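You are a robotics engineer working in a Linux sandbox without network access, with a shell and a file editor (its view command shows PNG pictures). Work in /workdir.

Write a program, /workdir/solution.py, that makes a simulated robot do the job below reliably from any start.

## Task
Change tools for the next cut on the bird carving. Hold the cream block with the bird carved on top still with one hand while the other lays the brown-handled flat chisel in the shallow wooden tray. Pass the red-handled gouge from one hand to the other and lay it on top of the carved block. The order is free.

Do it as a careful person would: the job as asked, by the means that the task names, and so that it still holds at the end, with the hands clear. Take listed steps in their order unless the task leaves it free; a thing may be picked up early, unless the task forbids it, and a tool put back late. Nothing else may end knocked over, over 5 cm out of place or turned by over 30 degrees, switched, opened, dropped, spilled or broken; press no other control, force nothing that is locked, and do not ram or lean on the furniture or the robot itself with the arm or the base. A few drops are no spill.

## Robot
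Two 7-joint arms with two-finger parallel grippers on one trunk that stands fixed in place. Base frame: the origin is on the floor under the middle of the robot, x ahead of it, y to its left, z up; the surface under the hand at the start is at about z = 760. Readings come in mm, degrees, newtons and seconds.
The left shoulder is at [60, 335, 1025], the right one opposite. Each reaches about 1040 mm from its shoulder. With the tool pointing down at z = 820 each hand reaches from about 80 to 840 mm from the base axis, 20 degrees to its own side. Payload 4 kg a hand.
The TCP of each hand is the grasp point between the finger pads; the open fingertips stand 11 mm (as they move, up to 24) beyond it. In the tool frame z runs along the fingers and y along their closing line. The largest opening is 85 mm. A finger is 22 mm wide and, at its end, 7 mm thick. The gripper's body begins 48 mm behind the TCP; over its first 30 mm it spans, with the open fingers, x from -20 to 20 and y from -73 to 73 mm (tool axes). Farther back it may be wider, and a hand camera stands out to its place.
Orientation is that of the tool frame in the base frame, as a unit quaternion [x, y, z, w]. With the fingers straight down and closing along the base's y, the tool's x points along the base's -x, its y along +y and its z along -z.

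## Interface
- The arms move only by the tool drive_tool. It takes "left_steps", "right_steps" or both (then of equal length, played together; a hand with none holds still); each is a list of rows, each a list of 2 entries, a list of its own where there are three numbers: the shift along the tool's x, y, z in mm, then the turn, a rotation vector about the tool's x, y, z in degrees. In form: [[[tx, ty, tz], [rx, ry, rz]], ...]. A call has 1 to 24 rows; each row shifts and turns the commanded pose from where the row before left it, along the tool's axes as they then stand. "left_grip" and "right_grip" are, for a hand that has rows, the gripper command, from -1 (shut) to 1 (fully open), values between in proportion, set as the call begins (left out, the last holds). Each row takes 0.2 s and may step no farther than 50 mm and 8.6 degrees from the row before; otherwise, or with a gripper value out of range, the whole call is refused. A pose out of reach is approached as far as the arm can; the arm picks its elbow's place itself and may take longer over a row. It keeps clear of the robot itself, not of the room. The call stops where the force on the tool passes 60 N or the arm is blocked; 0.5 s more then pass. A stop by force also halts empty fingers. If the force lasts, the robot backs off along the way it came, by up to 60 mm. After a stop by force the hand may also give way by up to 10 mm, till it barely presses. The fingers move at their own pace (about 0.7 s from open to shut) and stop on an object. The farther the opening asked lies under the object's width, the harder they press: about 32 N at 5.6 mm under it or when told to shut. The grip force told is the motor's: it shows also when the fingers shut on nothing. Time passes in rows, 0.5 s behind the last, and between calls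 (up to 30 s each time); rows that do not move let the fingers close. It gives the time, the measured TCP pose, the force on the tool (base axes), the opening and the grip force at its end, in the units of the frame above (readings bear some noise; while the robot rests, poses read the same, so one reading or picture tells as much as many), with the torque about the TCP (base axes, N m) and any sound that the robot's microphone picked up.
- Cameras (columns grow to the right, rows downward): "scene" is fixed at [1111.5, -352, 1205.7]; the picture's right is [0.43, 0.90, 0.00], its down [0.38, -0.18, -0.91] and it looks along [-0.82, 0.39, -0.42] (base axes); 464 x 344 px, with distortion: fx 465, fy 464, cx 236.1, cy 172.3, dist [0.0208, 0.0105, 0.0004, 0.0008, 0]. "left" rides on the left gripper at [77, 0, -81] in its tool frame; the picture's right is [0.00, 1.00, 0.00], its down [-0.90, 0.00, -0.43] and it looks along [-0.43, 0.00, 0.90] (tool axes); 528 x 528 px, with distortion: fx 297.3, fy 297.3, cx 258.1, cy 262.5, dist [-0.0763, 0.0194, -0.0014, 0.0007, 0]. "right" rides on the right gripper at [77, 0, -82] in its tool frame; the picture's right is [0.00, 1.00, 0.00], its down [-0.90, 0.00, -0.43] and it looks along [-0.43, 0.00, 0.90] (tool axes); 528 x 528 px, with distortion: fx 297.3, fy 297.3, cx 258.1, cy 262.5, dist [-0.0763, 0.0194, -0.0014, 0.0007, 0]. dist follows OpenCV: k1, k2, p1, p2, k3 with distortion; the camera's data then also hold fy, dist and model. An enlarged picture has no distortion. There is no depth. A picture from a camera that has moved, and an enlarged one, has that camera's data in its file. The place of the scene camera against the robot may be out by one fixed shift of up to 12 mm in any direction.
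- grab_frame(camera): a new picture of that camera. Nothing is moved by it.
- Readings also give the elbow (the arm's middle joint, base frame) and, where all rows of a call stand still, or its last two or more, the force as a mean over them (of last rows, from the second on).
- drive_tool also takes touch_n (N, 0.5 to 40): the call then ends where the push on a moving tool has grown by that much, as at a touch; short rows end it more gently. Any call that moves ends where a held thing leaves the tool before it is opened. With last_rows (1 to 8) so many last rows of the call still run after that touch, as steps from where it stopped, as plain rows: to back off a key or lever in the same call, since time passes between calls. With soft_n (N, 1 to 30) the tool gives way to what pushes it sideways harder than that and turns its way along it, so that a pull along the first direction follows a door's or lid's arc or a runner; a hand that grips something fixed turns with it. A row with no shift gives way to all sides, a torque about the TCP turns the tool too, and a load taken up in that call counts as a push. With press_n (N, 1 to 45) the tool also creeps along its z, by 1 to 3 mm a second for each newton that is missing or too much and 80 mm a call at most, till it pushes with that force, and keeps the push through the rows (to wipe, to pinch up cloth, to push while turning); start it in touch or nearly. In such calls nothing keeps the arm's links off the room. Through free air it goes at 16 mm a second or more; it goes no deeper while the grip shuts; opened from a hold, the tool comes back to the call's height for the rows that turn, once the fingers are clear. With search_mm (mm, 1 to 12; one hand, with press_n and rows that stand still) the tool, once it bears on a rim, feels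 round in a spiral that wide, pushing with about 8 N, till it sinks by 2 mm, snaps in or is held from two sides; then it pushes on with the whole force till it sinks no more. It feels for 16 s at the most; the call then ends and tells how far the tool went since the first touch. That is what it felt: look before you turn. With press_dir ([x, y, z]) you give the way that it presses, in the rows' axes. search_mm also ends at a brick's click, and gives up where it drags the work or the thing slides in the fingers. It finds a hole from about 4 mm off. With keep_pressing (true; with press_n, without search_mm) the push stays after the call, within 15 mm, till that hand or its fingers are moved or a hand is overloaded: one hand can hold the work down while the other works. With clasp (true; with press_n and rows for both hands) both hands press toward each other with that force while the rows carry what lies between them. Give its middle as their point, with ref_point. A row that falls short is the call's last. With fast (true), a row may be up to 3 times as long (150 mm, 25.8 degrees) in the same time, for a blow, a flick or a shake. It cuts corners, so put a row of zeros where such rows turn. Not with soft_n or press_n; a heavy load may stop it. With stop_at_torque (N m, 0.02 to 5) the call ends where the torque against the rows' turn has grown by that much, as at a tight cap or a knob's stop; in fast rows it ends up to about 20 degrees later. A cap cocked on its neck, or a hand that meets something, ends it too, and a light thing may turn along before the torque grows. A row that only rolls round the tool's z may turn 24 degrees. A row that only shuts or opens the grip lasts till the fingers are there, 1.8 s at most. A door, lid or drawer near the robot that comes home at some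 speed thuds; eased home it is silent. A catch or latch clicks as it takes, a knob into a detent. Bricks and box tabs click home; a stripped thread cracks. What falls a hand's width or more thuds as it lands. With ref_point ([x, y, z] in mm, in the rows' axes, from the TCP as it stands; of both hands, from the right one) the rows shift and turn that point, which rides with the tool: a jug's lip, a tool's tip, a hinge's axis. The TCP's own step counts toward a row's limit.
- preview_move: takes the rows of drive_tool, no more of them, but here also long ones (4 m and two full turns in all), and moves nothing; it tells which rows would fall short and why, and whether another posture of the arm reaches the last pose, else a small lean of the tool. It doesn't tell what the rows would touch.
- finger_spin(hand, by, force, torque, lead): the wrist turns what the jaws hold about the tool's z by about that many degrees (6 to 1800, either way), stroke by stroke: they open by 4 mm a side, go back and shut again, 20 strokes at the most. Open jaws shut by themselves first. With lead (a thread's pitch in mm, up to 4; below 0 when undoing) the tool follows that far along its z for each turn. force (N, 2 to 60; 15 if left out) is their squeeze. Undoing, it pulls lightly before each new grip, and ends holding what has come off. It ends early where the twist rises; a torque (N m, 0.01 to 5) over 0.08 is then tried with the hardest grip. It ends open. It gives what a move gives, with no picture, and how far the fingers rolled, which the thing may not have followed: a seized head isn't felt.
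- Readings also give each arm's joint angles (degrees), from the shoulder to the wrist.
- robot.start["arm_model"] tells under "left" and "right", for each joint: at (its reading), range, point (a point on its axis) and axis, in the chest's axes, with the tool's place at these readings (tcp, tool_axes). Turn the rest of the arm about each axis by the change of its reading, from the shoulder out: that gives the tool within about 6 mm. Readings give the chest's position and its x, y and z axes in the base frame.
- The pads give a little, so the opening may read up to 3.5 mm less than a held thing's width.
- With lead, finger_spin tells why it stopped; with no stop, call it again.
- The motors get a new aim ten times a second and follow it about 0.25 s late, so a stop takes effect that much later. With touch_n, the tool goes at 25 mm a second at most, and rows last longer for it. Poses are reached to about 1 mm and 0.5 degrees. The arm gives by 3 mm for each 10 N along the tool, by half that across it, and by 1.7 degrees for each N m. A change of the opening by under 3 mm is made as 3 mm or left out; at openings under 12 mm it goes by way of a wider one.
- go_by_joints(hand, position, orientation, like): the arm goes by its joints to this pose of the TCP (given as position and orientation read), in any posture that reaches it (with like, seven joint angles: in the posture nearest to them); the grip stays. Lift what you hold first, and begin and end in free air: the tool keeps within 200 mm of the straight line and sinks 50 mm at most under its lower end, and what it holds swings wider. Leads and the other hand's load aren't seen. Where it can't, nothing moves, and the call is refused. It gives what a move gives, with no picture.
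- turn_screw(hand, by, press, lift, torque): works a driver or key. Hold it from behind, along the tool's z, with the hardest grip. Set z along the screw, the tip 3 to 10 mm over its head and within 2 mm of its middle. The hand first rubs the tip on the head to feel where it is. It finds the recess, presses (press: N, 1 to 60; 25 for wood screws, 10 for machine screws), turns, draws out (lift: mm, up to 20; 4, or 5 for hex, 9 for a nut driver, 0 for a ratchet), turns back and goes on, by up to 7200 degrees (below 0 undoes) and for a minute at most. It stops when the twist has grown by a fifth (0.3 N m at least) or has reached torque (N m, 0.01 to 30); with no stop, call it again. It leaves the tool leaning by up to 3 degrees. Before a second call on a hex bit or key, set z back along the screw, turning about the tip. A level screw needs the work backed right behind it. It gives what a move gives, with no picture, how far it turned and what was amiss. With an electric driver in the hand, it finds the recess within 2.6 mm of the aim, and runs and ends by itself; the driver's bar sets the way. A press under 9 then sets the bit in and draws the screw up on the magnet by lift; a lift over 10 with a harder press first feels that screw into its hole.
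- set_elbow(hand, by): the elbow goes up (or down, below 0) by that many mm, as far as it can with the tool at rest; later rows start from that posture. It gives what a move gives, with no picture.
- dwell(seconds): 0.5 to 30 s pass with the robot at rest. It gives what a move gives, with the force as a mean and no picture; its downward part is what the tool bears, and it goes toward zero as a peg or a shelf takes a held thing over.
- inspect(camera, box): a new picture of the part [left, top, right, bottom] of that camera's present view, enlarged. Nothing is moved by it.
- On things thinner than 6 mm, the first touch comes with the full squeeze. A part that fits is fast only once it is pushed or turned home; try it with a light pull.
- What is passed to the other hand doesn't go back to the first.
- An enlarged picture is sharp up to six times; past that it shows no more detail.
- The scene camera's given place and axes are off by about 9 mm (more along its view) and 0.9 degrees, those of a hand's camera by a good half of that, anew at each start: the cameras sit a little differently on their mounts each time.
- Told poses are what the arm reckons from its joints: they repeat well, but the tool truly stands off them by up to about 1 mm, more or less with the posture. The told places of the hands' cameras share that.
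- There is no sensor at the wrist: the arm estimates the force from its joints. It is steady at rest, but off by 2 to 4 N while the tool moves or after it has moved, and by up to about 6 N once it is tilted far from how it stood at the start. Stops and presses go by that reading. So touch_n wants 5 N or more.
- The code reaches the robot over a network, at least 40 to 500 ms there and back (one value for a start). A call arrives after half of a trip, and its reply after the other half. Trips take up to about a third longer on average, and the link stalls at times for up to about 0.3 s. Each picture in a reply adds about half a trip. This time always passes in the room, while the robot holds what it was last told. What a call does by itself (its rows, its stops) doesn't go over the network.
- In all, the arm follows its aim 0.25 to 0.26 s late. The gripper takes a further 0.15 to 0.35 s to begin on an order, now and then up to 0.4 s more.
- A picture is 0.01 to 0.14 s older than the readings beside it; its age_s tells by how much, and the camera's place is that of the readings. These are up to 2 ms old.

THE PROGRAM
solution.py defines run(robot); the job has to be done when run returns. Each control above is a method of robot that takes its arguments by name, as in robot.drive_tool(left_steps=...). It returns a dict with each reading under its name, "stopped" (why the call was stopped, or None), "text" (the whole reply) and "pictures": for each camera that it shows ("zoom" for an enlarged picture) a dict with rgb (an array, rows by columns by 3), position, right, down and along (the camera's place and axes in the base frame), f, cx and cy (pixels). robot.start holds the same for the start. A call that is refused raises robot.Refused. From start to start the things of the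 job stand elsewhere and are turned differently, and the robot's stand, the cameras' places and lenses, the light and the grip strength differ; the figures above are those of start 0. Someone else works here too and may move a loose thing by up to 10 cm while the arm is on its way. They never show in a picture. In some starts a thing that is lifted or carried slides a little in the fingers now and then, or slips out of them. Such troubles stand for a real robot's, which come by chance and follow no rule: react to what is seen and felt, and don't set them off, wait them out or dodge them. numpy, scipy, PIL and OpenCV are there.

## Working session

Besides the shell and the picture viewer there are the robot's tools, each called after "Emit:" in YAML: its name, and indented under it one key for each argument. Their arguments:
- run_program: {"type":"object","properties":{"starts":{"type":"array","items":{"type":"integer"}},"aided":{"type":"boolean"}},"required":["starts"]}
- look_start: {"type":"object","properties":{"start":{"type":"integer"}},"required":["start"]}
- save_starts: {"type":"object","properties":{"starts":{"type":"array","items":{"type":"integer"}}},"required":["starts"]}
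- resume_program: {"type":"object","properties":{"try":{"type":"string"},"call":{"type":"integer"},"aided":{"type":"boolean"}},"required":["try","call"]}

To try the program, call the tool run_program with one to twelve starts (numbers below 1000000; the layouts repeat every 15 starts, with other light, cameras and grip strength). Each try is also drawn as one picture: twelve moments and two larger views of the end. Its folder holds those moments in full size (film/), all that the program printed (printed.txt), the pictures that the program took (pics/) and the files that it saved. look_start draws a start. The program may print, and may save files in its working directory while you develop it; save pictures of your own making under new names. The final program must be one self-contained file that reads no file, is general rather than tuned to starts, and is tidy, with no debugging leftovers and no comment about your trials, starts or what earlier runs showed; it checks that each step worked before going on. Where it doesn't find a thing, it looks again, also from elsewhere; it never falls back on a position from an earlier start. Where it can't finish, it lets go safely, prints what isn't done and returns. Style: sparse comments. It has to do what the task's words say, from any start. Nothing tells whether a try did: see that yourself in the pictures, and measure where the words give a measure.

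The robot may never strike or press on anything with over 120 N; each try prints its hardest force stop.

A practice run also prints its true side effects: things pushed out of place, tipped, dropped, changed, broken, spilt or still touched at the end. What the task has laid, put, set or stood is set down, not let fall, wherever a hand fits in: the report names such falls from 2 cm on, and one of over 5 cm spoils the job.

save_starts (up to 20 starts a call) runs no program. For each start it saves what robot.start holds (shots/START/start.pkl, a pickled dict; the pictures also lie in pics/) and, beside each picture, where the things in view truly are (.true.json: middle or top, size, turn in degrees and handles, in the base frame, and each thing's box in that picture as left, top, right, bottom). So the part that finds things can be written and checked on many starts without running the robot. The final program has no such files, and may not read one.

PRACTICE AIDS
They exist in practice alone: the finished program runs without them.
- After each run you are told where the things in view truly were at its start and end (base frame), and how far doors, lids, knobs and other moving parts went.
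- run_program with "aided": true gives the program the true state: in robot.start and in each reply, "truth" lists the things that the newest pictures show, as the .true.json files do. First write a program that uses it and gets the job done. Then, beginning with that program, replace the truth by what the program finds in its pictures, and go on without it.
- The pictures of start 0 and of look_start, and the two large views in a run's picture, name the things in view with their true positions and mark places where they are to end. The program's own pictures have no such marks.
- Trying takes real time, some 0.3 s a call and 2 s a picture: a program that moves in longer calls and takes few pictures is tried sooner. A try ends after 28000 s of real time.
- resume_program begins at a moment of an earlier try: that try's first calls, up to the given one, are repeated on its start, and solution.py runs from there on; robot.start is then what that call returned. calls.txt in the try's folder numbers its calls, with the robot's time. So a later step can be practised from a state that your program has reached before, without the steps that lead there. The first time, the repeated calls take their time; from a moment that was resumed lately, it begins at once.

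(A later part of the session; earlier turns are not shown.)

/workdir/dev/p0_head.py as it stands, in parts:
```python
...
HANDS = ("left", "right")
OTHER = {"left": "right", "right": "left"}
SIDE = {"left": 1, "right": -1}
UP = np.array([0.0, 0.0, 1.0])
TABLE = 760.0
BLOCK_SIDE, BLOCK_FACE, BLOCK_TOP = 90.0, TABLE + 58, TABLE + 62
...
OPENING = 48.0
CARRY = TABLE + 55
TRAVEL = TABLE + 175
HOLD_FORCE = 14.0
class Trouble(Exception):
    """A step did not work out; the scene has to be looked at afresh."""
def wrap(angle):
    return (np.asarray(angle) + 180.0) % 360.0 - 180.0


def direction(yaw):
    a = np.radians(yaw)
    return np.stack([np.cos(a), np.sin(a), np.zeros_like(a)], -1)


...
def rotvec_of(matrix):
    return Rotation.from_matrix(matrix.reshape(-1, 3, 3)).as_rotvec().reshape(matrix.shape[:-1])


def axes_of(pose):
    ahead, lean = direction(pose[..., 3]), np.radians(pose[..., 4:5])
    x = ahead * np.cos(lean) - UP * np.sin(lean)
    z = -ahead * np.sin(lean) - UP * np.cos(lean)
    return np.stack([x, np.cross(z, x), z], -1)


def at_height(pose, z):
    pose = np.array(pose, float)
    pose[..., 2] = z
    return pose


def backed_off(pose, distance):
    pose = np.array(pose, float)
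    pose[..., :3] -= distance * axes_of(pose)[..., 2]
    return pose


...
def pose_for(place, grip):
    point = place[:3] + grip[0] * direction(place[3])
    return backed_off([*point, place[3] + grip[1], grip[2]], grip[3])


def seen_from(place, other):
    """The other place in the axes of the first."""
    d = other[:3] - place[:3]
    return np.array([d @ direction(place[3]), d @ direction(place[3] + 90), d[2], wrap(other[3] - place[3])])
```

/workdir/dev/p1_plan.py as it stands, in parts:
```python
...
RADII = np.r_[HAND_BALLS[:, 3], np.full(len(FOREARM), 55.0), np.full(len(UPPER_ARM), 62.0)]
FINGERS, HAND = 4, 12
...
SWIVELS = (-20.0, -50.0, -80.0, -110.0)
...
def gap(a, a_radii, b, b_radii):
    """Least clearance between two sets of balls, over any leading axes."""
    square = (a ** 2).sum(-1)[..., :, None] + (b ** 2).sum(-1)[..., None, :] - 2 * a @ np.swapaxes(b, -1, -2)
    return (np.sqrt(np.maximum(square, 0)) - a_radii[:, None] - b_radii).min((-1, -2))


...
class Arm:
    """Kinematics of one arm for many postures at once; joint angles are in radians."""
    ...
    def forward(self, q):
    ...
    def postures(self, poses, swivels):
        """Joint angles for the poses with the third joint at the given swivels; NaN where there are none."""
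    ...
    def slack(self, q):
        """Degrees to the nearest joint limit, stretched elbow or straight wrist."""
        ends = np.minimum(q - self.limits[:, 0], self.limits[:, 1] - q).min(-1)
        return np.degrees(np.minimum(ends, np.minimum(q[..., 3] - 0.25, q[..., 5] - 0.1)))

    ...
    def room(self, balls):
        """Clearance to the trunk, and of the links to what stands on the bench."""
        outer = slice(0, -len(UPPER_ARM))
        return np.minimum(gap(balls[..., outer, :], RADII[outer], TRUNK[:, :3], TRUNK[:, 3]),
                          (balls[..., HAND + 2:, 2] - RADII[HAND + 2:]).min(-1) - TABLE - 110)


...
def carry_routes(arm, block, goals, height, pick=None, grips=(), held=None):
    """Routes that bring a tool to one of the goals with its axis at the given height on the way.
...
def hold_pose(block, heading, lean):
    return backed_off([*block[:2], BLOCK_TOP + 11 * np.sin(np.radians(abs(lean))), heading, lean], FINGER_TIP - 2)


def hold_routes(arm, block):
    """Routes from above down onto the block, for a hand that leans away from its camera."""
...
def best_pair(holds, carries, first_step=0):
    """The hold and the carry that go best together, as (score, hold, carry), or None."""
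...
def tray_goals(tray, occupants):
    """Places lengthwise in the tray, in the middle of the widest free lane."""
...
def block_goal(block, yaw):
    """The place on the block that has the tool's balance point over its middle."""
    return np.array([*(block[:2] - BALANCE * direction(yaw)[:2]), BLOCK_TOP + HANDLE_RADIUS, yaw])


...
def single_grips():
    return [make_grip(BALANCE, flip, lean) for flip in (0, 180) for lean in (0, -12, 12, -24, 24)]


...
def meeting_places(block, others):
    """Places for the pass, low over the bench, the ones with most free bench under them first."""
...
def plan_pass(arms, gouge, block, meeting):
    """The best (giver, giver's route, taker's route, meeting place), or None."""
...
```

```bash
cd /workdir && df -h . | tail -1 && cat > dev/p3_rig.py <<'E'


# ---------------------------------------------------------------- moving

STILL = [[0.0, 0.0, 0.0], [0.0, 0.0, 0.0]]


class Rig:
    """The robot with its latest readings."""

    def __init__(self, robot):
        self.robot, self.now = robot, robot.start
        self.arms = {hand: Arm(robot.start, hand) for hand in HANDS}

    def frame(self, hand):
        return np.array(self.now[hand + "_position"], float), Rotation.from_quat(self.now[hand + "_orientation"]).as_matrix()

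    def pose(self, hand):
        position, rot = self.frame(hand)
        return np.r_[position, np.degrees([np.arctan2(rot[0, 1], -rot[1, 1]), np.arctan2(-rot[2, 0], -rot[2, 2])])]

    def joints(self, hand):
        return np.radians(self.now[hand + "_joint angles"])

    def width(self, hand):
        return self.now[hand + "_width"]

    def bearing(self, hand):
        return self.now[hand + "_wrist_force"][2]

    def holds_tool(self, hand):
        return 15 < self.width(hand) < 27 and self.now[hand + "_finger_force"] > 8

    def call(self, control, **arguments):
        try:
            self.now = getattr(self.robot, control)(**arguments)
        except self.robot.Refused as refusal:
            raise Trouble(f"{control} was refused: {refusal}")
        return self.now["stopped"]

    def rows(self, hand, poses, step, least=1):
        """Rows through the poses; the first heading is reached the short way, the others as given."""
        position, rot = self.frame(hand)
        poses = np.array(poses, float).reshape(-1, 5)
        here = self.pose(hand)
        here[3] = poses[0, 3] - wrap(poses[0, 3] - here[3])
        rows = []
        for start, end in zip([here, *poses], poses):
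            change = end - start
            count = max(least, int(np.ceil(max(np.linalg.norm(change[:3]) / step, np.linalg.norm(change[3:]) / 7))))
            for k in range(1, count + 1):
                pose = start + change * k / count
                axes = axes_of(pose)
                rows.append([(rot.T @ (pose[:3] - position)).tolist(), np.degrees(rotvec_of(rot.T @ axes)).tolist()])
                position, rot = pose[:3], axes
        return rows

    def play(self, rows, **options):
        """Plays rows for one or both hands and tells why they stopped, if they did."""
        count = max(map(len, rows.values()))
        for first in range(0, count, 24):
            part = {hand + "_steps": (own + [STILL] * count)[first:min(first + 24, count)] for hand, own in rows.items()}
            stopped = self.call("drive_tool", **part, **options)
            if stopped:
                return stopped
        return None

    def move(self, hand, poses, step=40.0):
        stopped = self.play({hand: self.rows(hand, poses, step)})
        goal = np.array(poses, float).reshape(-1, 5)[-1]
        if stopped or np.linalg.norm(self.pose(hand)[:3] - goal[:3]) > 6:
            raise Trouble(f"the {hand} hand did not get there: {stopped or 'out of reach'}")

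    def feel(self, hand, pose, step=4.0, force=6.0):
        """Moves slowly to the pose; true if something was touched on the way."""
        return bool(self.play({hand: self.rows(hand, pose, step)}, touch_n=force))

    def open(self, hand, width):
        self.play({hand: [STILL]}, **{hand + "_grip": 2 * width / 85 - 1})

    def press_down(self, hand, force):
        down = (self.frame(hand)[1].T @ -UP).tolist()
        self.play({hand: [STILL] * 8}, press_n=force, press_dir=down, keep_pressing=True)

    def rise(self, hand, z=TRAVEL):
        if self.pose(hand)[2] < z - 3:
            self.move(hand, at_height(self.pose(hand), z))

    def swing_clearance(self, hand, starts, ends):
        """Clearance along straight joint moves, to the other arm, the trunk and things on the bench."""
        arm, other = self.arms[hand], OTHER[hand]
        balls = arm.balls(starts[:, None] + np.linspace(0, 1, 16)[:, None] * (ends - starts)[:, None])
        obstacle = self.arms[other].balls(self.joints(other))
        low = (balls[..., :HAND, 2] - RADII[:HAND]).min(-1) - BLOCK_TOP - 25
        return np.minimum(np.minimum(gap(balls, RADII, obstacle, RADII), arm.room(balls)), low).min(1)

    def swing(self, hand, joints):
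        """Goes to a posture by the joints, by way of another one where the straight move is tight."""
        arm, here = self.arms[hand], self.joints(hand)
        stops, direct = [joints], self.swing_clearance(hand, here[None], joints[None])[0]
        if direct < 35:
            grid = np.array(list(itertools.product((330, 450, 570), SIDE[hand] * np.array([50, 200, 350, 500]),
                                                   (TRAVEL + 20, TRAVEL + 120), range(0, 360, 45), [0], SWIVELS[:3])), float)
            vias = arm.postures(grid[:, :5], grid[:, 5])
            vias = vias[arm.slack(vias) > 8]
            clear = np.minimum(self.swing_clearance(hand, np.tile(here, (len(vias), 1)), vias),
                               self.swing_clearance(hand, vias, np.tile(joints, (len(vias), 1))))
            effort = np.abs(vias - here).max(1) + np.abs(vias - joints).max(1)
            best = np.argmax(np.minimum(clear, 40) - 2 * effort)
            if clear[best] > direct + 5:
                stops, direct = [vias[best], joints], clear[best]
        if direct < 0:
            raise Trouble(f"no clear way for the {hand} arm")
        for q in stops:
            tcp, rot, _, _ = arm.forward(q)
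            if self.call("go_by_joints", hand=hand, position=tcp.tolist(), like=np.degrees(q).tolist(),
                         orientation=Rotation.from_matrix(rot).as_quat().tolist()):
                raise Trouble(f"the {hand} arm was stopped: {self.now['stopped']}")

    def swing_to(self, hand, pose):
        arm = self.arms[hand]
        options = arm.postures(np.tile(np.array(pose, float), (len(SWIVELS), 1)), SWIVELS)
        options = options[arm.slack(options) > 5]
        if not len(options):
            raise Trouble(f"the {hand} arm does not reach {np.round(pose)}")
        self.swing(hand, min(options, key=lambda q: abs(q[2] + 1) - np.radians(min(arm.slack(q), 25))))

    def park(self, hand):
        """Takes a hand up and over to its own side, with its heading kept if the wrist allows."""
        self.rise(hand)
        arm, here = self.arms[hand], self.joints(hand)
        poses = np.array([[450, SIDE[hand] * 300, TRAVEL + 100, heading, 0] for heading in range(0, 360, 20)], float)
        options = arm.postures(poses, np.full(len(poses), -50.0))
        options = options[arm.slack(options) > 15]
        nearest = min(options, key=lambda q: np.linalg.norm(q - here))
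        if np.abs(nearest - here).max() > 0.2:
            self.swing(hand, nearest)
E
cat > dev/p4_job.py <<'E'


# ---------------------------------------------------------------- the job

class Job:
    def __init__(self, robot):
        self.rig = Rig(robot)
        self.scene = Scene(self.rig)
        self.taker = None

    def still_there(self, name, hand, reach=25.0):
        """Looks at a thing again and tells how far it is from where it was taken to be."""
        before = self.scene.place[name]
        after = self.scene.check(name, hand)
        change = seen_from(before, after)
        off = np.hypot(*change[:2]) + abs(change[3])
        if off > reach:
            raise Trouble(f"the {name} has been moved")
        return off

    def hold_block(self, hand, route):
        rig = self.rig
        rig.open(hand, 40)
        rig.swing(hand, route.joints[0])
        self.still_there("block", hand)
        pose = hold_pose(self.scene.place["block"], *route.poses[-1, 3:])
        rig.move(hand, at_height(pose, pose[2] + 25))
        self.still_there("block", hand, 12)
        free = rig.bearing(hand)
        touched = rig.feel(hand, at_height(pose, pose[2] - 14))
        log('hold touch', touched, rig.pose(hand), pose, free)
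        if not touched or abs(rig.pose(hand)[2] - pose[2]) > 9:
            raise Trouble("the block's top is not where it was seen")
        rig.press_down(hand, HOLD_FORCE)
        log('pressing', rig.now[hand + '_wrist_force'], rig.pose(hand))
        if rig.bearing(hand) - free < HOLD_FORCE / 3:
            raise Trouble("the hand does not bear on the block")
        return free

    def pick_up(self, name, hand, route):
        rig = self.rig
        rig.open(hand, OPENING)
        rig.swing(hand, route.joints[0])
        self.still_there(name, hand)
        grasp = pose_for(self.scene.place[name], route.grip)
        rig.move(hand, at_height(grasp, grasp[2] + 45))
        self.still_there(name, hand, 12)
        grasp = pose_for(self.scene.place[name], route.grip)
        rig.move(hand, at_height(grasp, grasp[2] + 28))
        if rig.feel(hand, grasp, step=5):
            if rig.pose(hand)[2] - grasp[2] > 7:
                raise Trouble(f"the fingers landed on something beside the {name}")
            rig.move(hand, at_height(rig.pose(hand), rig.pose(hand)[2] + 3.5))
        rig.open(hand, 0)
        log('closed', rig.width(hand), rig.now[hand + '_finger_force'], rig.pose(hand), grasp, rig.now[hand + '_wrist_force'])
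        if not rig.holds_tool(hand):
            raise Trouble(f"the fingers missed the {name}")
        self.scene.in_hand(name, hand, route.grip, 'closed')

    def carry(self, name, hand, poses):
        self.rig.move(hand, poses, step=25)
        if not self.rig.holds_tool(hand):
            raise Trouble(f"the {name} slipped out")

    def lower(self, name, hand, pose):
        rig = self.rig
        self.carry(name, hand, at_height(pose, pose[2] + 18))
        touched = rig.feel(hand, at_height(pose, pose[2] - 10), step=2.5, force=5)
        log('lowered', touched, rig.pose(hand), pose, rig.now[hand + '_wrist_force'], rig.now['stopped'])
        if not touched or not rig.holds_tool(hand):
            raise Trouble(f"the {name} found no support")

    def let_go(self, hand):
        self.rig.open(hand, 38)
        self.rig.move(hand, at_height(self.rig.pose(hand), self.rig.pose(hand)[2] + 30), step=12)
        self.rig.rise(hand)

    def lay_chisel(self):
        rig, place = self.rig, self.scene.place
        goals = tray_goals(place["tray"], [place["wide gouge"]])
        plans = []
        for holder in HANDS:
            carries = carry_routes(rig.arms[OTHER[holder]], place["block"], goals, CARRY, pick=place["chisel"], grips=single_grips())
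            pair = best_pair(hold_routes(rig.arms[holder], place["block"]), carries)
            if pair:
                plans.append((*pair, holder))
        if not plans:
            raise Trouble("no way to reach block, chisel and tray together")
        _, hold, route, holder = max(plans, key=lambda plan: plan[0])
        hand = OTHER[holder]
        free = self.hold_block(holder, hold)
        self.pick_up("chisel", hand, route)
        self.carry("chisel", hand, route.poses[2])
        self.scene.in_hand("chisel", hand, route.grip, 'lifted')
        self.carry("chisel", hand, route.poses[3:5])
        grip = self.scene.in_hand("chisel", hand, route.grip, 'over')
        self.still_there("tray", hand)
        log('joints', np.degrees(rig.joints(hand)), np.degrees(route.joints[15]))
        goals = [pose_for(goal, grip) for goal in tray_goals(place["tray"], [place["wide gouge"]])]
        self.lower("chisel", hand, min(goals, key=lambda pose: abs(wrap(pose[3] - rig.pose(hand)[3]))))
        log('holder', rig.now[holder + '_wrist_force'], rig.pose(holder))
        self.let_go(hand)
        log('holder', rig.now[holder + '_wrist_force'], rig.pose(holder))
        self.scene.check("chisel", hand)
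        rig.park(hand)
        rig.park(holder)

    def lay_gouge(self):
        rig, place = self.rig, self.scene.place
        plan = plan_pass(rig.arms, place["gouge"], place["block"], meeting_places(place["block"], [(place["tray"], 120)]))
        if not plan:
            raise Trouble("no way to pass the gouge")
        giver, give, take, meeting = plan
        taker = OTHER[giver]
        self.pick_up("gouge", giver, give)
        self.carry("gouge", giver, give.poses[2])
        self.scene.in_hand("gouge", giver, give.grip, 'lifted')
        self.carry("gouge", giver, give.poses[3:5])
        rig.open(taker, OPENING)
        rig.swing(taker, take.joints[0])
        grip = self.scene.in_hand("gouge", giver, give.grip, 'meeting')
        self.scene.check("gouge", taker)
        here = rig.pose(giver)
        point = here[:3] + grip[3] * axes_of(here)[:, 2]
        meeting = np.r_[point - grip[0] * direction(here[3] - grip[1]), here[3] - grip[1]]
        grasp = pose_for(meeting, take.grip)
        rig.move(taker, backed_off(grasp, 40))
        self.scene.check("gouge", taker)
        touched = rig.feel(taker, grasp, step=5)
        log('taker at', touched, rig.pose(taker), grasp)
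        if touched:
            raise Trouble("the hands touched")
        rig.open(taker, 0)
        log('both', rig.width(taker), rig.width(giver), rig.now[taker + '_wrist_force'], rig.now[giver + '_wrist_force'])
        if not rig.holds_tool(taker):
            raise Trouble("the second hand missed the gouge")
        self.scene.in_hand("gouge", taker, take.grip, 'both')
        rig.open(giver, OPENING)
        self.taker = taker
        rig.move(giver, backed_off(rig.pose(giver), 115))
        rig.park(giver)
        self.scene.in_hand("gouge", taker, take.grip, 'taken')
        self.carry("gouge", taker, take.poses[2:4])
        grip = self.scene.in_hand("gouge", taker, take.grip, 'over')
        self.still_there("block", taker)
        self.lower("gouge", taker, pose_for(block_goal(place["block"], rig.pose(taker)[3] - grip[1]), grip))
        self.let_go(taker)
        self.scene.check("gouge", taker)
        rig.park(taker)

    def recover(self):
        for hand in HANDS:
            if self.rig.holds_tool(hand):
                if self.rig.feel(hand, at_height(self.rig.pose(hand), TABLE + 10)):
                    self.let_go(hand)
            self.rig.open(hand, OPENING)
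            self.rig.rise(hand)
        for hand in sorted(HANDS, key=lambda h: SIDE[h] * self.rig.pose(h)[1]):
            self.rig.park(hand)


def run(robot):
    job = Job(robot)
    try:
        job.scene.survey()
        for step in (job.lay_chisel, job.lay_gouge):
            for attempt in range(3):
                try:
                    step()
                    break
                except Trouble as trouble:
                    log('TROUBLE', trouble)
                    job.recover()
                    job.scene.again()
    finally:
        job.scene.dump()
E
cat > dev/p2_aided.py <<'E'

import pickle, time
np.set_printoptions(precision=1, suppress=True, linewidth=200)
T0 = time.time()
def log(*a):
    print('[%4.0f %4.0f]' % (time.time() - T0, RIG[0].now['time']), *a)
RIG = []
NAMES = {'block': 'carved bird block', 'tray': 'tool tray', 'chisel': 'flat chisel', 'gouge': 'narrow gouge', 'wide gouge': 'wide gouge'}
class Scene:
    def __init__(self, rig):
        self.rig = rig; RIG.append(rig); self.place = {}; self.shots = []; self.raw = {}
        for h in HANDS: self.note('start', h, rig.robot.start)
    def note(self, tag, hand, r):
        p = dict(r['pictures'][hand]); p['rgb'] = cv2.imencode('.png', p['rgb'])[1]
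        self.shots.append(dict(tag=tag, hand=hand, pic=p, truth=r['truth'], now={k: v for k, v in self.rig.now.items() if k not in ('truth', 'pictures', 'text')}))
        T = {t['name']: t for t in r['truth'] if 'centre' in t and 'yaw' in t}
        for k, n in NAMES.items():
            if n in T:
                new = np.array(T[n]['centre'] + [T[n]['yaw']]); self.raw[k] = T[n]
                if k in self.place and np.linalg.norm(new - self.place[k]) > 2.5: log('   moved', k, self.place[k], new, T[n]['tilt'], tag)
                self.place[k] = new
    def shot(self, tag, hand):
        self.note(tag, hand, self.rig.robot.grab_frame(camera=hand))
    def survey(self):
        rig = self.rig
        for x, y, z, h in ((380, 210, 1080, 180), (590, 210, 1050, 180), (560, 240, 1050, 270), (560, 220, 1030, 355)):
            log('survey', rig.play({k: rig.rows(k, [x, SIDE[k] * y, z, SIDE[k] * h, 0], 45) for k in HANDS}))
            for k in HANDS: self.shot('survey', k)
    def again(self):
        for k in HANDS: self.shot('again', k)
    def check(self, name, hand):
        self.shot('check ' + name, hand)
        return self.place[name]
    def in_hand(self, name, hand, grip, tag):
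        self.shot('hand %s %s' % (name, tag), hand)
        self.shots[-1]['grip'] = grip
        p, R = self.rig.frame(hand); c = self.place[name]
        u = R.T @ direction(c[3]); d = R.T @ (c[:3] - p); k = -d[0] / u[0]
        log('in hand', name, tag, 'grip', grip, 'true offset %.1f depth %.1f side %.1f' % (k, d[2] + k * u[2], d[1] + k * u[1]), 'tilt', self.raw[name]['tilt'], 'w', self.rig.width(hand), self.rig.now[hand + '_finger_force'])
        return np.array([k, grip[1], grip[2], d[2] + k * u[2]])
    def dump(self):
        pickle.dump(dict(shots=self.shots, start={k: v for k, v in self.rig.robot.start.items() if k != 'pictures'}), open('shots.pkl', 'wb'))
E
cat dev/p0_head.py dev/p1_plan.py dev/p2_aided.py dev/p3_rig.py dev/p4_job.py > solution.py; python3 -c "import solution"
```

```text
/dev/vda        252G  1.4G   80G   2% /
```

Emit:
run_program:
  starts: [0]
  aided: true

```text
start 0: the program ran to its end; ended at 206 s after 153 calls; force stops 0; side effects: none; picture: runs/004_start0/film.png
truly, at the start (base frame, mm): carved bird block middle [655.0, -143.0, 791.0], turned -179.0 degrees; flat chisel middle [659.0, 71.0, 771.0], turned -25.0 degrees; tool tray top [479.0, -210.0, 765.0], turned 9.0 degrees; narrow gouge middle [450.0, 86.0, 771.0], turned -88.0 degrees; wide gouge middle [486.0, -255.0, 776.0], turned 11.0 degrees; tool tray middle [479.0, -210.0, 771.0], turned 9.0 degrees; rubber carving mat middle [680.0, -285.0, 761.0], turned -87.0 degrees; art brush middle [625.0, -500.0, 765.0], turned -87.0 degrees; amplifier power switch middle [779.0, -439.0, 823.0], turned to -22.0 degrees (shut -22.0, open 22.0); sanding block middle [665.0, 385.0, 775.0], turned -10.0 degrees; wood chip middle [740.0, 70.0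, 761.0], turned -90.0 degrees; wood chip middle [747.0, 43.0, 761.0], turned -90.0 degrees
truly, at the end (base frame, mm): carved bird block middle [654.0, -143.0, 791.0], turned -179.0 degrees; flat chisel middle [477.0, -192.0, 776.0], turned 9.0 degrees; tool tray top [479.0, -210.0, 765.0], turned 9.0 degrees; narrow gouge middle [665.0, -144.0, 832.0], turned 2.0 degrees; wide gouge middle [486.0, -255.0, 776.0], turned 11.0 degrees; tool tray middle [479.0, -210.0, 771.0], turned 9.0 degrees; rubber carving mat middle [680.0, -285.0, 761.0], turned -87.0 degrees; art brush middle [625.0, -500.0, 765.0], turned -87.0 degrees; source knob middle [782.0, -489.0, 822.0], turned to 0.0 degrees (shut 0.0, open 70.0)
truly, parts that move: amplifier power switch turns from -22 (shut) to 22 (open) degrees: -22 at the start, -22 to -22 on the way, -22 at the end; control key slides from 0 (shut) to 3 (open) mm: -0 at the start, -0 to -0 on the way, -0 at the end; function key slides from 0 (shut) to 3 (open) mm: -0 at the start, -0 to -0 on the way, -0 at the end; source knob turns from 0 (shut) to 70 (open) degrees: 0 at the start, 0 to 0 on the way, 0 at the end
9] true offset -11.6 depth 18.1 side 0.3 tilt 1 w 21.1 31.4
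[ 319  137] in hand chisel over grip [-12.  180.   12.   16.9] true offset -11.7 depth 17.6 side 0.6 tilt 0 w 21.1 32.4
[ 320  137] joints [ 50.1  57.2 -18.8  58.2  30.4  64.8  97.9] [ 50.   57.  -18.5  58.4  29.7  64.6  98.6]
[ 330  141] lowered True [ 462.2 -195.4  792.7 -170.7   12. ] [ 461.1 -195.3  792.7  189.    12. ] [-0.9, 0.8, 0.8] stopped in row 10 (left hand): the force on the tool changed by as much as was asked; the commanded pose now lies on the row's line, as far along as the tool got
[ 330  141] holder [-2.4, -3.4, 13.5] [ 655.2 -147.5  844.    80.1  -12.3]
[ 338  144] holder [-2.4, -3.4, 13.5] [ 655.2 -147.5  844.    80.1  -12.3]
[ 339  144]    moved chisel [ 476. -193.  814.    9.] [ 477. -192.  776.    9.] 0 check chisel
[ 352  150] TROUBLE the right hand did not get there: out of reach
[ 382  170] closed 21.1 31.8 [450.3  72.1 787.5 -88.1  17.9] [450.5  71.5 787.9 -88.   18. ] [-0.6, 0.7, 2.1]
[ 382  170] in hand gouge closed grip [ 9.   0.  18.  17.8] true offset 8.6 depth 17.3 side -0.1 tilt 0 w 21.1 31.8
[ 386  171]    moved gouge [450.  86. 771. -88.] [450.  85. 815. -88.] 0 hand gouge lifted
[ 386  171] in hand gouge lifted grip [ 9.   0.  18.  17.8] true offset 8.0 depth 17.8 side -0.1 tilt 0 w 21.1 31.9
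[ 406  180]    moved gouge [450.  85. 815. -88.] [451.  49. 815.   0.] 0 hand gouge meeting
[ 406  180] in hand gouge meeting grip [ 9.   0.  18.  17.8] true offset 8.1 depth 18.0 side 0.5 tilt 0 w 21.1 31.8
[ 416  184] taker at False [388.4  50.  831.8 179.5  23.9] [388.4  49.9 832.  179.6  24. ]
[ 419  186] both 21.1 21.1 [-1.1, 0.0, -1.3] [-0.1, 1.4, -0.3]
[ 420  186] in hand gouge both grip [-55.  180.   24.   18.6] true offset -55.1 depth 18.8 side -0.9 tilt 0 w 21.1 31.5
[ 434  192] in hand gouge taken grip [-55.  180.   24.   18.6] true offset -55.2 depth 18.5 side -0.8 tilt 0 w 21.1 32.4
[ 444  196]    moved gouge [451.  49. 815.   0.] [ 667. -143.  863.    1.] 4 hand gouge over
[ 444  196] in hand gouge over grip [-55.  180.   24.   18.6] true offset -53.1 depth 22.6 side -1.2 tilt 4 w 21.1 31.5
[ 454  199] lowered True [ 604.  -144.4  853.6 -178.9   23.9] [ 603.7 -144.   853.1 -178.8   24. ] [-1.2, -2.1, -1.0] stopped in row 10 (right hand): the force on the tool changed by as much as was asked; the commanded pose now lies on the row's line, as far along as the tool got
[ 460  203]    moved gouge [ 666. -143.  864.    1.] [ 665. -144.  832.    2.] 0 check gouge
```

```bash
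cd /workdir && cut -c1-230 runs/004_start0/printed.txt | head -32; ls runs/004_start0
```

```text
[   2    1] survey None
[   6    4] survey None
[  13    8] survey None
[  18   12] survey None
[  34   21] hold touch True [ 653.5 -147.1  846.    60.   -12. ] [ 652.7 -147.   845.8   60.   -12. ] -0.2
[  41   24] pressing [0.9, -4.3, 15.7] [ 656.5 -148.5  844.3   60.1  -11.8]
[  80   39] closed 21.1 32.0 [645.4  76.9 788.  155.3  12.1] [644.9  77.6 787.6 155.   12. ] [0.4, -0.1, 1.0]
[  81   39] in hand chisel closed grip [-12.  180.   12.   16.9] true offset -11.2 depth 17.4 side 0.4 tilt 0 w 21.1 32.0
[  86   40]    moved chisel [659.  71. 771. -25.] [658.  72. 814. -25.] 0 hand chisel lifted
[  86   40] in hand chisel lifted grip [-12.  180.   12.   16.9] true offset -11.1 depth 17.7 side 0.2 tilt 0 w 21.1 31.6
[  99   45]    moved chisel [658.  72. 814. -25.] [ 475. -192.  815.    9.] 0 hand chisel over
[  99   45] in hand chisel over grip [-12.  180.   12.   16.9] true offset -11.7 depth 17.3 side 0.1 tilt 0 w 21.1 31.9
[ 100   45] joints [ 36.6  67.9 -60.9  58.4  67.9  80.2  83.3] [ 36.1  69.6 -64.7  57.5  71.1  82.7  82.7]
[ 111   48] lowered True [ 461.  -196.1  793.1 -170.8   11.6] [ 461.2 -195.3  792.4  189.    12. ] [0.3, 0.7, 1.4] stopped in row 10 (left hand): the force on the tool changed by as much as was asked; the commanded pose now lies o
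[ 111   48] holder [1.8, -5.3, 13.9] [ 656.9 -148.4  844.9   59.9  -11.9]
[ 122   53] holder [1.9, -5.1, 14.0] [ 656.9 -148.4  844.9   59.9  -11.9]
[ 123   53]    moved chisel [ 475. -192.  815.    9.] [ 476. -194.  776.    9.] 0 check chisel
[ 136   59] TROUBLE the right hand did not get there: out of reach
[ 160   75] hold touch True [ 654.8 -148.2  844.7   79.8  -12.1] [ 654.2 -147.5  845.8   80.   -12. ] 1.5
[ 166   77] pressing [0.7, -2.8, 14.0] [ 654.4 -148.2  844.5   79.7  -12.2]
[ 197   88] closed 21.1 32.0 [ 460.7 -196.3  792.4 -171.2   11.9] [ 460.7 -196.4  792.6  189.    12. ] [-0.6, -0.2, 1.4]
[ 198   88] in hand chisel closed grip [-12.  180.   12.   16.9] true offset -12.0 depth 16.8 side -0.1 tilt 0 w 21.1 32.0
[ 202   89]    moved chisel [ 476. -194.  776.    9.] [ 475. -195.  815.   10.] 0 hand chisel lifted
[ 202   89] in hand chisel lifted grip [-12.  180.   12.   16.9] true offset -11.6 depth 17.3 side -0.1 tilt 0 w 21.1 31.8
[ 207   91]    moved chisel [ 475. -195.  815.   10.] [ 477. -193.  815.   10.] 0 hand chisel over
[ 207   91] in hand chisel over grip [-12.  180.   12.   16.9] true offset -12.3 depth 16.7 side -0.5 tilt 0 w 21.1 31.6
[ 208   91] joints [ 49.7  57.1 -19.   58.4  30.2  64.6  98.2] [ 50.   57.  -18.5  58.4  29.7  64.6  98.6]
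[ 220   95] lowered True [ 460.6 -195.5  792.2 -171.4   12. ] [ 460.7 -195.4  791.8  189.    12. ] [-0.5, 1.1, 0.7] stopped in row 11 (left hand): the force on the tool changed by as much as was asked; the commanded pose now lies 
[ 220   95] holder [-0.5, -2.5, 13.6] [ 654.7 -148.1  844.4   79.8  -11.9]
[ 231   98] holder [-0.5, -2.6, 13.4] [ 654.7 -148.1  844.4   79.9  -11.9]
[ 231   98]    moved chisel [ 477. -193.  815.   10.] [ 476. -193.  776.    9.] 0 check chisel
[ 246  104] TROUBLE the right hand did not get there: out of reach
calls.txt
film
film.png
pics
printed.txt
shots.pkl
solution.py
```

View /workdir/runs/004_start0/film.png

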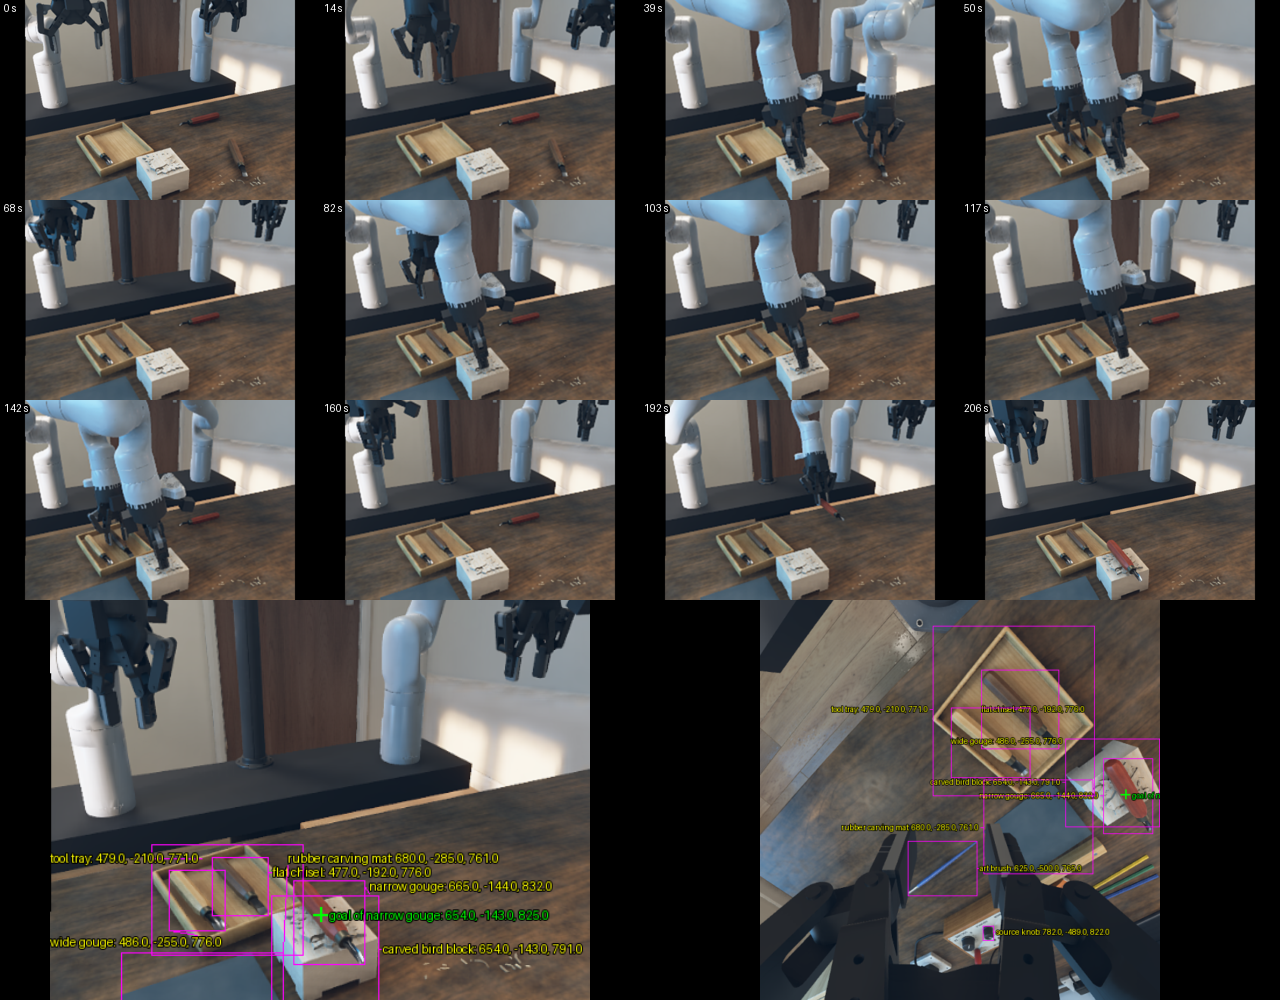

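```bash
cd /workdir && python3 - <<'E'
import re
s=open('dev/p3_rig.py').read()
s=s.replace('''    def rise(self, hand, z=TRAVEL):
''','''    def ease_off(self, hand):
        """Ends a push, in which the commanded pose lies under the measured one."""
        self.play({hand: self.rows(hand, at_height(self.pose(hand), self.pose(hand)[2] + 30), 10)})

    def rise(self, hand, z=TRAVEL):
''')
open('dev/p3_rig.py','w').write(s)
s=open('dev/p4_job.py').read()
s=s.replace('''        rig.park(hand)
        rig.park(holder)
''','''        rig.ease_off(holder)
        log('eased', rig.pose(holder))
        rig.park(hand)
        rig.park(holder)
''')
s=s.replace('''        self.rig.move(hand, at_height(self.rig.pose(hand), self.rig.pose(hand)[2] + 30), step=12)
''','''        self.rig.ease_off(hand)
''')
s=s.replace('''            self.rig.open(hand, OPENING)
            self.rig.rise(hand)
''','''            self.rig.open(hand, OPENING)
            self.rig.ease_off(hand)
''')
open('dev/p4_job.py','w').write(s)
E
cat dev/p0_head.py dev/p1_plan.py dev/p2_aided.py dev/p3_rig.py dev/p4_job.py > solution.py; python3 -c "import solution"
```

```text
(no output)
```

Emit:
run_program:
  starts: [1,2,3,4,5,6,7,8,9,10,12,13]
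  aided: true

```text
start 1: the program ran to its end; ended at 118 s after 78 calls; force stops 0; side effects: none; picture: runs/005_start1/film.png
truly, at the start (base frame, mm): carved bird block middle [659.0, -128.0, 791.0], turned -124.0 degrees; flat chisel middle [559.0, 71.0, 771.0], turned -25.0 degrees; tool tray top [327.0, -93.0, 765.0], turned 74.0 degrees; narrow gouge middle [349.0, 336.0, 771.0], turned 43.0 degrees; rubber carving mat middle [580.0, -285.0, 761.0], turned -87.0 degrees; sanding block middle [565.0, 385.0, 775.0], turned -10.0 degrees; wide gouge middle [370.0, -105.0, 776.0], turned 76.0 degrees; tool tray middle [327.0, -93.0, 771.0], turned 74.0 degrees; eraser middle [730.0, -330.0, 766.0], turned -70.0 degrees; source knob middle [682.0, -489.0, 822.0], turned to 0.0 degrees (shut 0.0, open 70.0); wood chip middle [640.0, 70.0, 761.0], turned -90.0 degrees; art brush middle [525.0, -500.0, 765.0], turned -87.0 degrees; pencil middle [786.0, -221.0, 764.0], turned -87.0 degrees; wood chip middle [630.0, 26.0, 761.0], turned -91.0 degrees; wood chip middle [647.0, 43.0, 761.0], turned -90.0 degrees; control key middle [765.0, 362.0, 776.0], slid to -0.0 (shut 0.0, open 3.0)
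truly, at the end (base frame, mm): carved bird block middle [663.0, -129.0, 791.0], turned -124.0 degrees; flat chisel middle [311.0, -88.0, 776.0], turned 74.0 degrees; tool tray top [327.0, -93.0, 765.0], turned 74.0 degrees; narrow gouge middle [675.0, -127.0, 832.0], turned 10.0 degrees; sanding block middle [565.0, 385.0, 775.0], turned -10.0 degrees; rubber carving mat middle [580.0, -285.0, 761.0], turned -87.0 degrees; wide gouge middle [370.0, -105.0, 776.0], turned 76.0 degrees; amplifier power switch middle [679.0, -439.0, 823.0], turned to -22.0 degrees (shut -22.0, open 22.0); art brush middle [525.0, -500.0, 765.0], turned -87.0 degrees; tool tray middle [327.0, -93.0, 771.0], turned 74.0 degrees; source knob middle [682.0, -489.0, 822.0], turned to 0.0 degrees (shut 0.0, open 70.0); eraser middle [730.0, -330.0, 766.0], turned -70.0 degrees; volume knob middle [685.0, -545.0, 822.0], turned to 0.0 degrees (shut 0.0, open 270.0); amplifier middle [700.0, -500.0, 787.0], turned -90.0 degrees; control key middle [765.0, 362.0, 776.0], slid to -0.0 (shut 0.0, open 3.0); function key middle [777.0, 342.0, 776.0], slid to -0.0 (shut 0.0, open 3.0)
truly, parts that move: source knob turns from 0 (shut) to 70 (open) degrees: 0 at the start, 0 to 0 on the way, 0 at the end; control key slides from 0 (shut) to 3 (open) mm: -0 at the start, -0 to -0 on the way, -0 at the end; function key slides from 0 (shut) to 3 (open) mm: -0 at the start, -0 to -0 on the way, -0 at the end; alt key slides from 0 (shut) to 3 (open) mm: -0 at the start, -0 to -0 on the way, -0 at the end; space bar slides from 0 (shut) to 3 (open) mm: -0 at the start, -0 to -0 on the way, -0 at the end; letter z key slides from 0 (shut) to 3 (open) mm: -0 at the start, -0 to -0 on the way, -0 at the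 end; shift key slides from 0 (shut) to 3 (open) mm: -0 at the start, -0 to -0 on the way, -0 at the end; amplifier power switch turns from -22 (shut) to 22 (open) degrees: -22 at the start, -22 to -22 on the way, -22 at the end
 114   50]    moved chisel [559.  71. 815. -25.] [309. -89. 815.  74.] 0 hand chisel over
[ 114   50] in hand chisel over grip [-12. 180.   0.  15.] true offset -11.1 depth 15.0 side 0.3 tilt 0 w 21.3 30.1
[ 115   50] joints [ 30.7  51.  -52.   92.3  45.   59.9   9.7] [ 28.6  53.4 -57.   92.4  49.4  62.5   6.5]
[ 127   54] lowered True [ 307.2  -98.2  791.  -105.6   -0. ] [306.9 -98.8 790.5 254.    0. ] [-0.7, -0.3, 2.5] stopped in row 10 (left hand): the force on the tool changed by as much as was asked; the commanded pose now lies on the row's line, as far along as the tool got
[ 127   54] holder [-1.0, -0.7, 13.9] [ 659.2 -130.7  844.6   60.1  -12.3]
[ 138   58] holder [-0.9, -0.6, 13.9] [ 659.2 -130.7  844.6   60.1  -12.3]
[ 139   58]    moved chisel [310. -89. 815.  74.] [311. -88. 776.  74.] 0 check chisel
[ 142   60] eased [ 657.1 -131.4  863.5   60.   -11.8]
[ 170   81] closed 21.3 29.9 [360.3 345.8 788.   42.8  18.1] [359.6 345.9 787.9  43.   18. ] [1.2, -1.9, 4.8]
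[ 171   81] in hand gouge closed grip [ 9.   0.  18.  17.8] true offset 9.4 depth 17.9 side -0.5 tilt 0 w 21.3 29.9
[ 175   82]    moved gouge [349. 336. 771.  43.] [348. 336. 815.  43.] 0 hand gouge lifted
[ 175   82] in hand gouge lifted grip [ 9.   0.  18.  17.8] true offset 9.2 depth 19.0 side -0.4 tilt 0 w 21.3 30.0
[ 192   91]    moved gouge [348. 336. 815.  43.] [450. 150. 813.  30.] 0 hand gouge meeting
[ 192   91] in hand gouge meeting grip [ 9.   0.  18.  17.8] true offset 8.7 depth 18.6 side 0.0 tilt 0 w 21.3 30.2
[ 202   95] taker at False [ 396.6  118.5  830.4 -150.1   24.1] [395.8 118.8 830.  209.9  24. ]
[ 206   97] both 21.3 21.3 [1.3, 0.0, 0.1] [0.3, -2.7, 1.6]
[ 207   97] in hand gouge both grip [-55.  180.   24.   18.6] true offset -54.0 depth 19.4 side 0.5 tilt 0 w 21.3 30.2
[ 218  102] in hand gouge taken grip [-55.  180.   24.   18.6] true offset -53.7 depth 19.3 side -0.3 tilt 0 w 21.3 29.6
[ 229  106]    moved gouge [450. 149. 813.  30.] [ 673. -127.  867.   10.] 0 hand gouge over
[ 229  106] in hand gouge over grip [-55.  180.   24.   18.6] true offset -53.5 depth 18.6 side 0.5 tilt 0 w 21.3 29.8
[ 237  110] lowered True [ 614.4 -138.   850.  -170.1   24.2] [ 614.6 -137.4  849.5 -170.1   24. ] [0.7, 0.5, -0.1] stopped in row 10 (right hand): the force on the tool changed by as much as was asked; the commanded pose now lies on the row's line, as far along as the tool got
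[ 244  114]    moved gouge [ 673. -127.  866.   10.] [ 675. -127.  832.   10.] 0 check gouge

start 2: the program ran to its end; ended at 158 s after 101 calls; force stops 0; side effects: none; picture: runs/005_start2/film.png
truly, at the start (base frame, mm): carved bird block middle [816.0, -87.0, 791.0], turned 152.0 degrees; flat chisel middle [659.0, 21.0, 771.0], turned -25.0 degrees; tool tray top [486.0, -200.0, 765.0], turned -104.0 degrees; narrow gouge middle [458.0, 124.0, 771.0], turned 134.0 degrees; wide gouge middle [442.0, -189.0, 776.0], turned -102.0 degrees; tool tray middle [486.0, -200.0, 771.0], turned -104.0 degrees; rubber carving mat middle [680.0, -335.0, 761.0], turned -87.0 degrees; art brush middle [625.0, -550.0, 765.0], turned -87.0 degrees; sanding block middle [665.0, 335.0, 775.0], turned -10.0 degrees; eraser middle [830.0, -380.0, 766.0], turned -70.0 degrees; source knob middle [782.0, -539.0, 822.0], turned to 0.0 degrees (shut 0.0, open 70.0)
truly, at the end (base frame, mm): carved bird block middle [818.0, -88.0, 791.0], turned 152.0 degrees; flat chisel middle [503.0, -204.0, 776.0], turned -104.0 degrees; tool tray top [486.0, -200.0, 765.0], turned -104.0 degrees; narrow gouge middle [806.0, -91.0, 832.0], turned -163.0 degrees; wide gouge middle [442.0, -189.0, 776.0], turned -102.0 degrees; tool tray middle [486.0, -200.0, 771.0], turned -104.0 degrees; rubber carving mat middle [680.0, -335.0, 761.0], turned -87.0 degrees; art brush middle [625.0, -550.0, 765.0], turned -87.0 degrees; amplifier power switch middle [779.0, -489.0, 823.0], turned to -22.0 degrees (shut -22.0, open 22.0)
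truly, parts that move: source knob turns from 0 (shut) to 70 (open) degrees: 0 at the start, 0 to 0 on the way, 0 at the end; control key slides from 0 (shut) to 3 (open) mm: -0 at the start, -0 to -0 on the way, -0 at the end; function key slides from 0 (shut) to 3 (open) mm: -0 at the start, -0 to -0 on the way, -0 at the end; alt key slides from 0 (shut) to 3 (open) mm: -0 at the start, -0 to -0 on the way, -0 at the end; shift key slides from 0 (shut) to 3 (open) mm: -0 at the start, -0 to -0 on the way, -0 at the end; letter z key slides from 0 (shut) to 3 (open) mm: -0 at the start, -0 to -0 on the way, -0 at the end; letter x key slides from 0 (shut) to 3 (open) mm: -0 at the start, -0 to -0 on the way, -0 at the end; amplifier power switch turns from -22 (shut) to 22 (open) degrees: -22 at the start, -22 to -22 on the way, -22 at the end
]    moved chisel [588.  -9. 814. -32.] [ 502. -204.  814. -104.] 0 hand chisel over
[ 170   83] in hand chisel over grip [-12.    0.  -24.   18.6] true offset -12.4 depth 19.7 side -0.0 tilt 0 w 21.1 36.0
[ 171   83] joints [ 13.6  79.3 -84.3  62.9  66.   68.7  30.5] [ 13.8  80.6 -86.9  62.6  68.6  70.4  29.6]
[ 183   88] lowered True [ 508.4 -184.6  793.6 -104.2  -24.1] [ 507.8 -184.4  793.5 -104.   -24. ] [-1.6, -2.0, 1.2] stopped in row 11 (left hand): the force on the tool changed by as much as was asked; the commanded pose now lies on the row's line, as far along as the tool got
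[ 183   88] holder [-1.1, -0.4, 14.2] [812.3 -99.5 843.8  59.8 -38.6]
[ 194   93] holder [-1.1, -0.4, 14.2] [812.3 -99.5 843.8  59.8 -38.6]
[ 195   93]    moved chisel [ 502. -204.  814. -104.] [ 503. -204.  776. -104.] 0 check chisel
[ 198   94] eased [811.5 -99.2 865.4  59.9 -38.4]
[ 228  117] closed 21.1 36.1 [500.1  80.8 787.4 -45.9  18.5] [500.   80.5 787.9 314.   18. ] [-2.5, -2.0, 1.9]
[ 229  117] in hand gouge closed grip [-55.  180.   18.   17.8] true offset -55.5 depth 17.3 side 0.9 tilt 0 w 21.1 36.1
[ 232  118]    moved gouge [457. 124. 771. 134.] [457. 124. 815. 134.] 1 hand gouge lifted
[ 232  118] in hand gouge lifted grip [-55.  180.   18.   17.8] true offset -54.9 depth 17.6 side 0.6 tilt 1 w 21.1 35.8
[ 249  126]    moved gouge [457. 124. 815. 134.] [449.  49. 815. 180.] 1 hand gouge meeting
[ 249  126] in hand gouge meeting grip [-55.  180.   18.   17.8] true offset -56.7 depth 17.7 side 0.9 tilt 1 w 21.1 36.1
[ 260  132] taker at False [433.4  50.2 832.1 179.9  24.3] [ 432.4   49.7  832.  -179.9   24. ]
[ 264  133] both 21.1 21.1 [-2.0, -1.1, 2.2] [-2.4, -0.4, 0.3]
[ 266  133] in hand gouge both grip [ 9.   0.  24.  18.6] true offset 7.7 depth 19.2 side 0.2 tilt 1 w 21.1 36.0
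[ 280  140] in hand gouge taken grip [ 9.   0.  24.  18.6] true offset 7.8 depth 19.0 side -0.1 tilt 1 w 21.1 36.0
[ 293  145]    moved gouge [449.  50. 815. 180.] [ 806.  -90.  864. -163.] 0 hand gouge over
[ 293  145] in hand gouge over grip [ 9.   0.  24.  18.6] true offset 7.6 depth 20.0 side -0.0 tilt 0 w 21.1 36.1
[ 303  150] lowered True [ 791.4  -95.7  850.  -163.    24.2] [ 791.5  -96.1  850.8 -162.9   24. ] [0.3, 0.6, 2.6] stopped in row 12 (right hand): the force on the tool changed by as much as was asked; the commanded pose now lies on the row's line, as far along as the tool got
[ 310  153]    moved gouge [ 806.  -90.  864. -163.] [ 806.  -91.  832. -163.] 4 check gouge

start 3: the program ran to its end; ended at 120 s after 79 calls; force stops 0; side effects: none; picture: runs/005_start3/film.png
truly, at the start (base frame, mm): carved bird block middle [597.0, 204.0, 791.0], turned -93.0 degrees; flat chisel middle [559.0, 71.0, 771.0], turned -25.0 degrees; tool tray top [330.0, 8.0, 765.0], turned 130.0 degrees; narrow gouge middle [413.0, 203.0, 771.0], turned -150.0 degrees; wide gouge middle [365.0, 37.0, 776.0], turned 132.0 degrees; tool tray middle [330.0, 8.0, 771.0], turned 130.0 degrees; sanding block middle [565.0, 385.0, 775.0], turned -10.0 degrees; control key middle [765.0, 362.0, 776.0], slid to -0.0 (shut 0.0, open 3.0)
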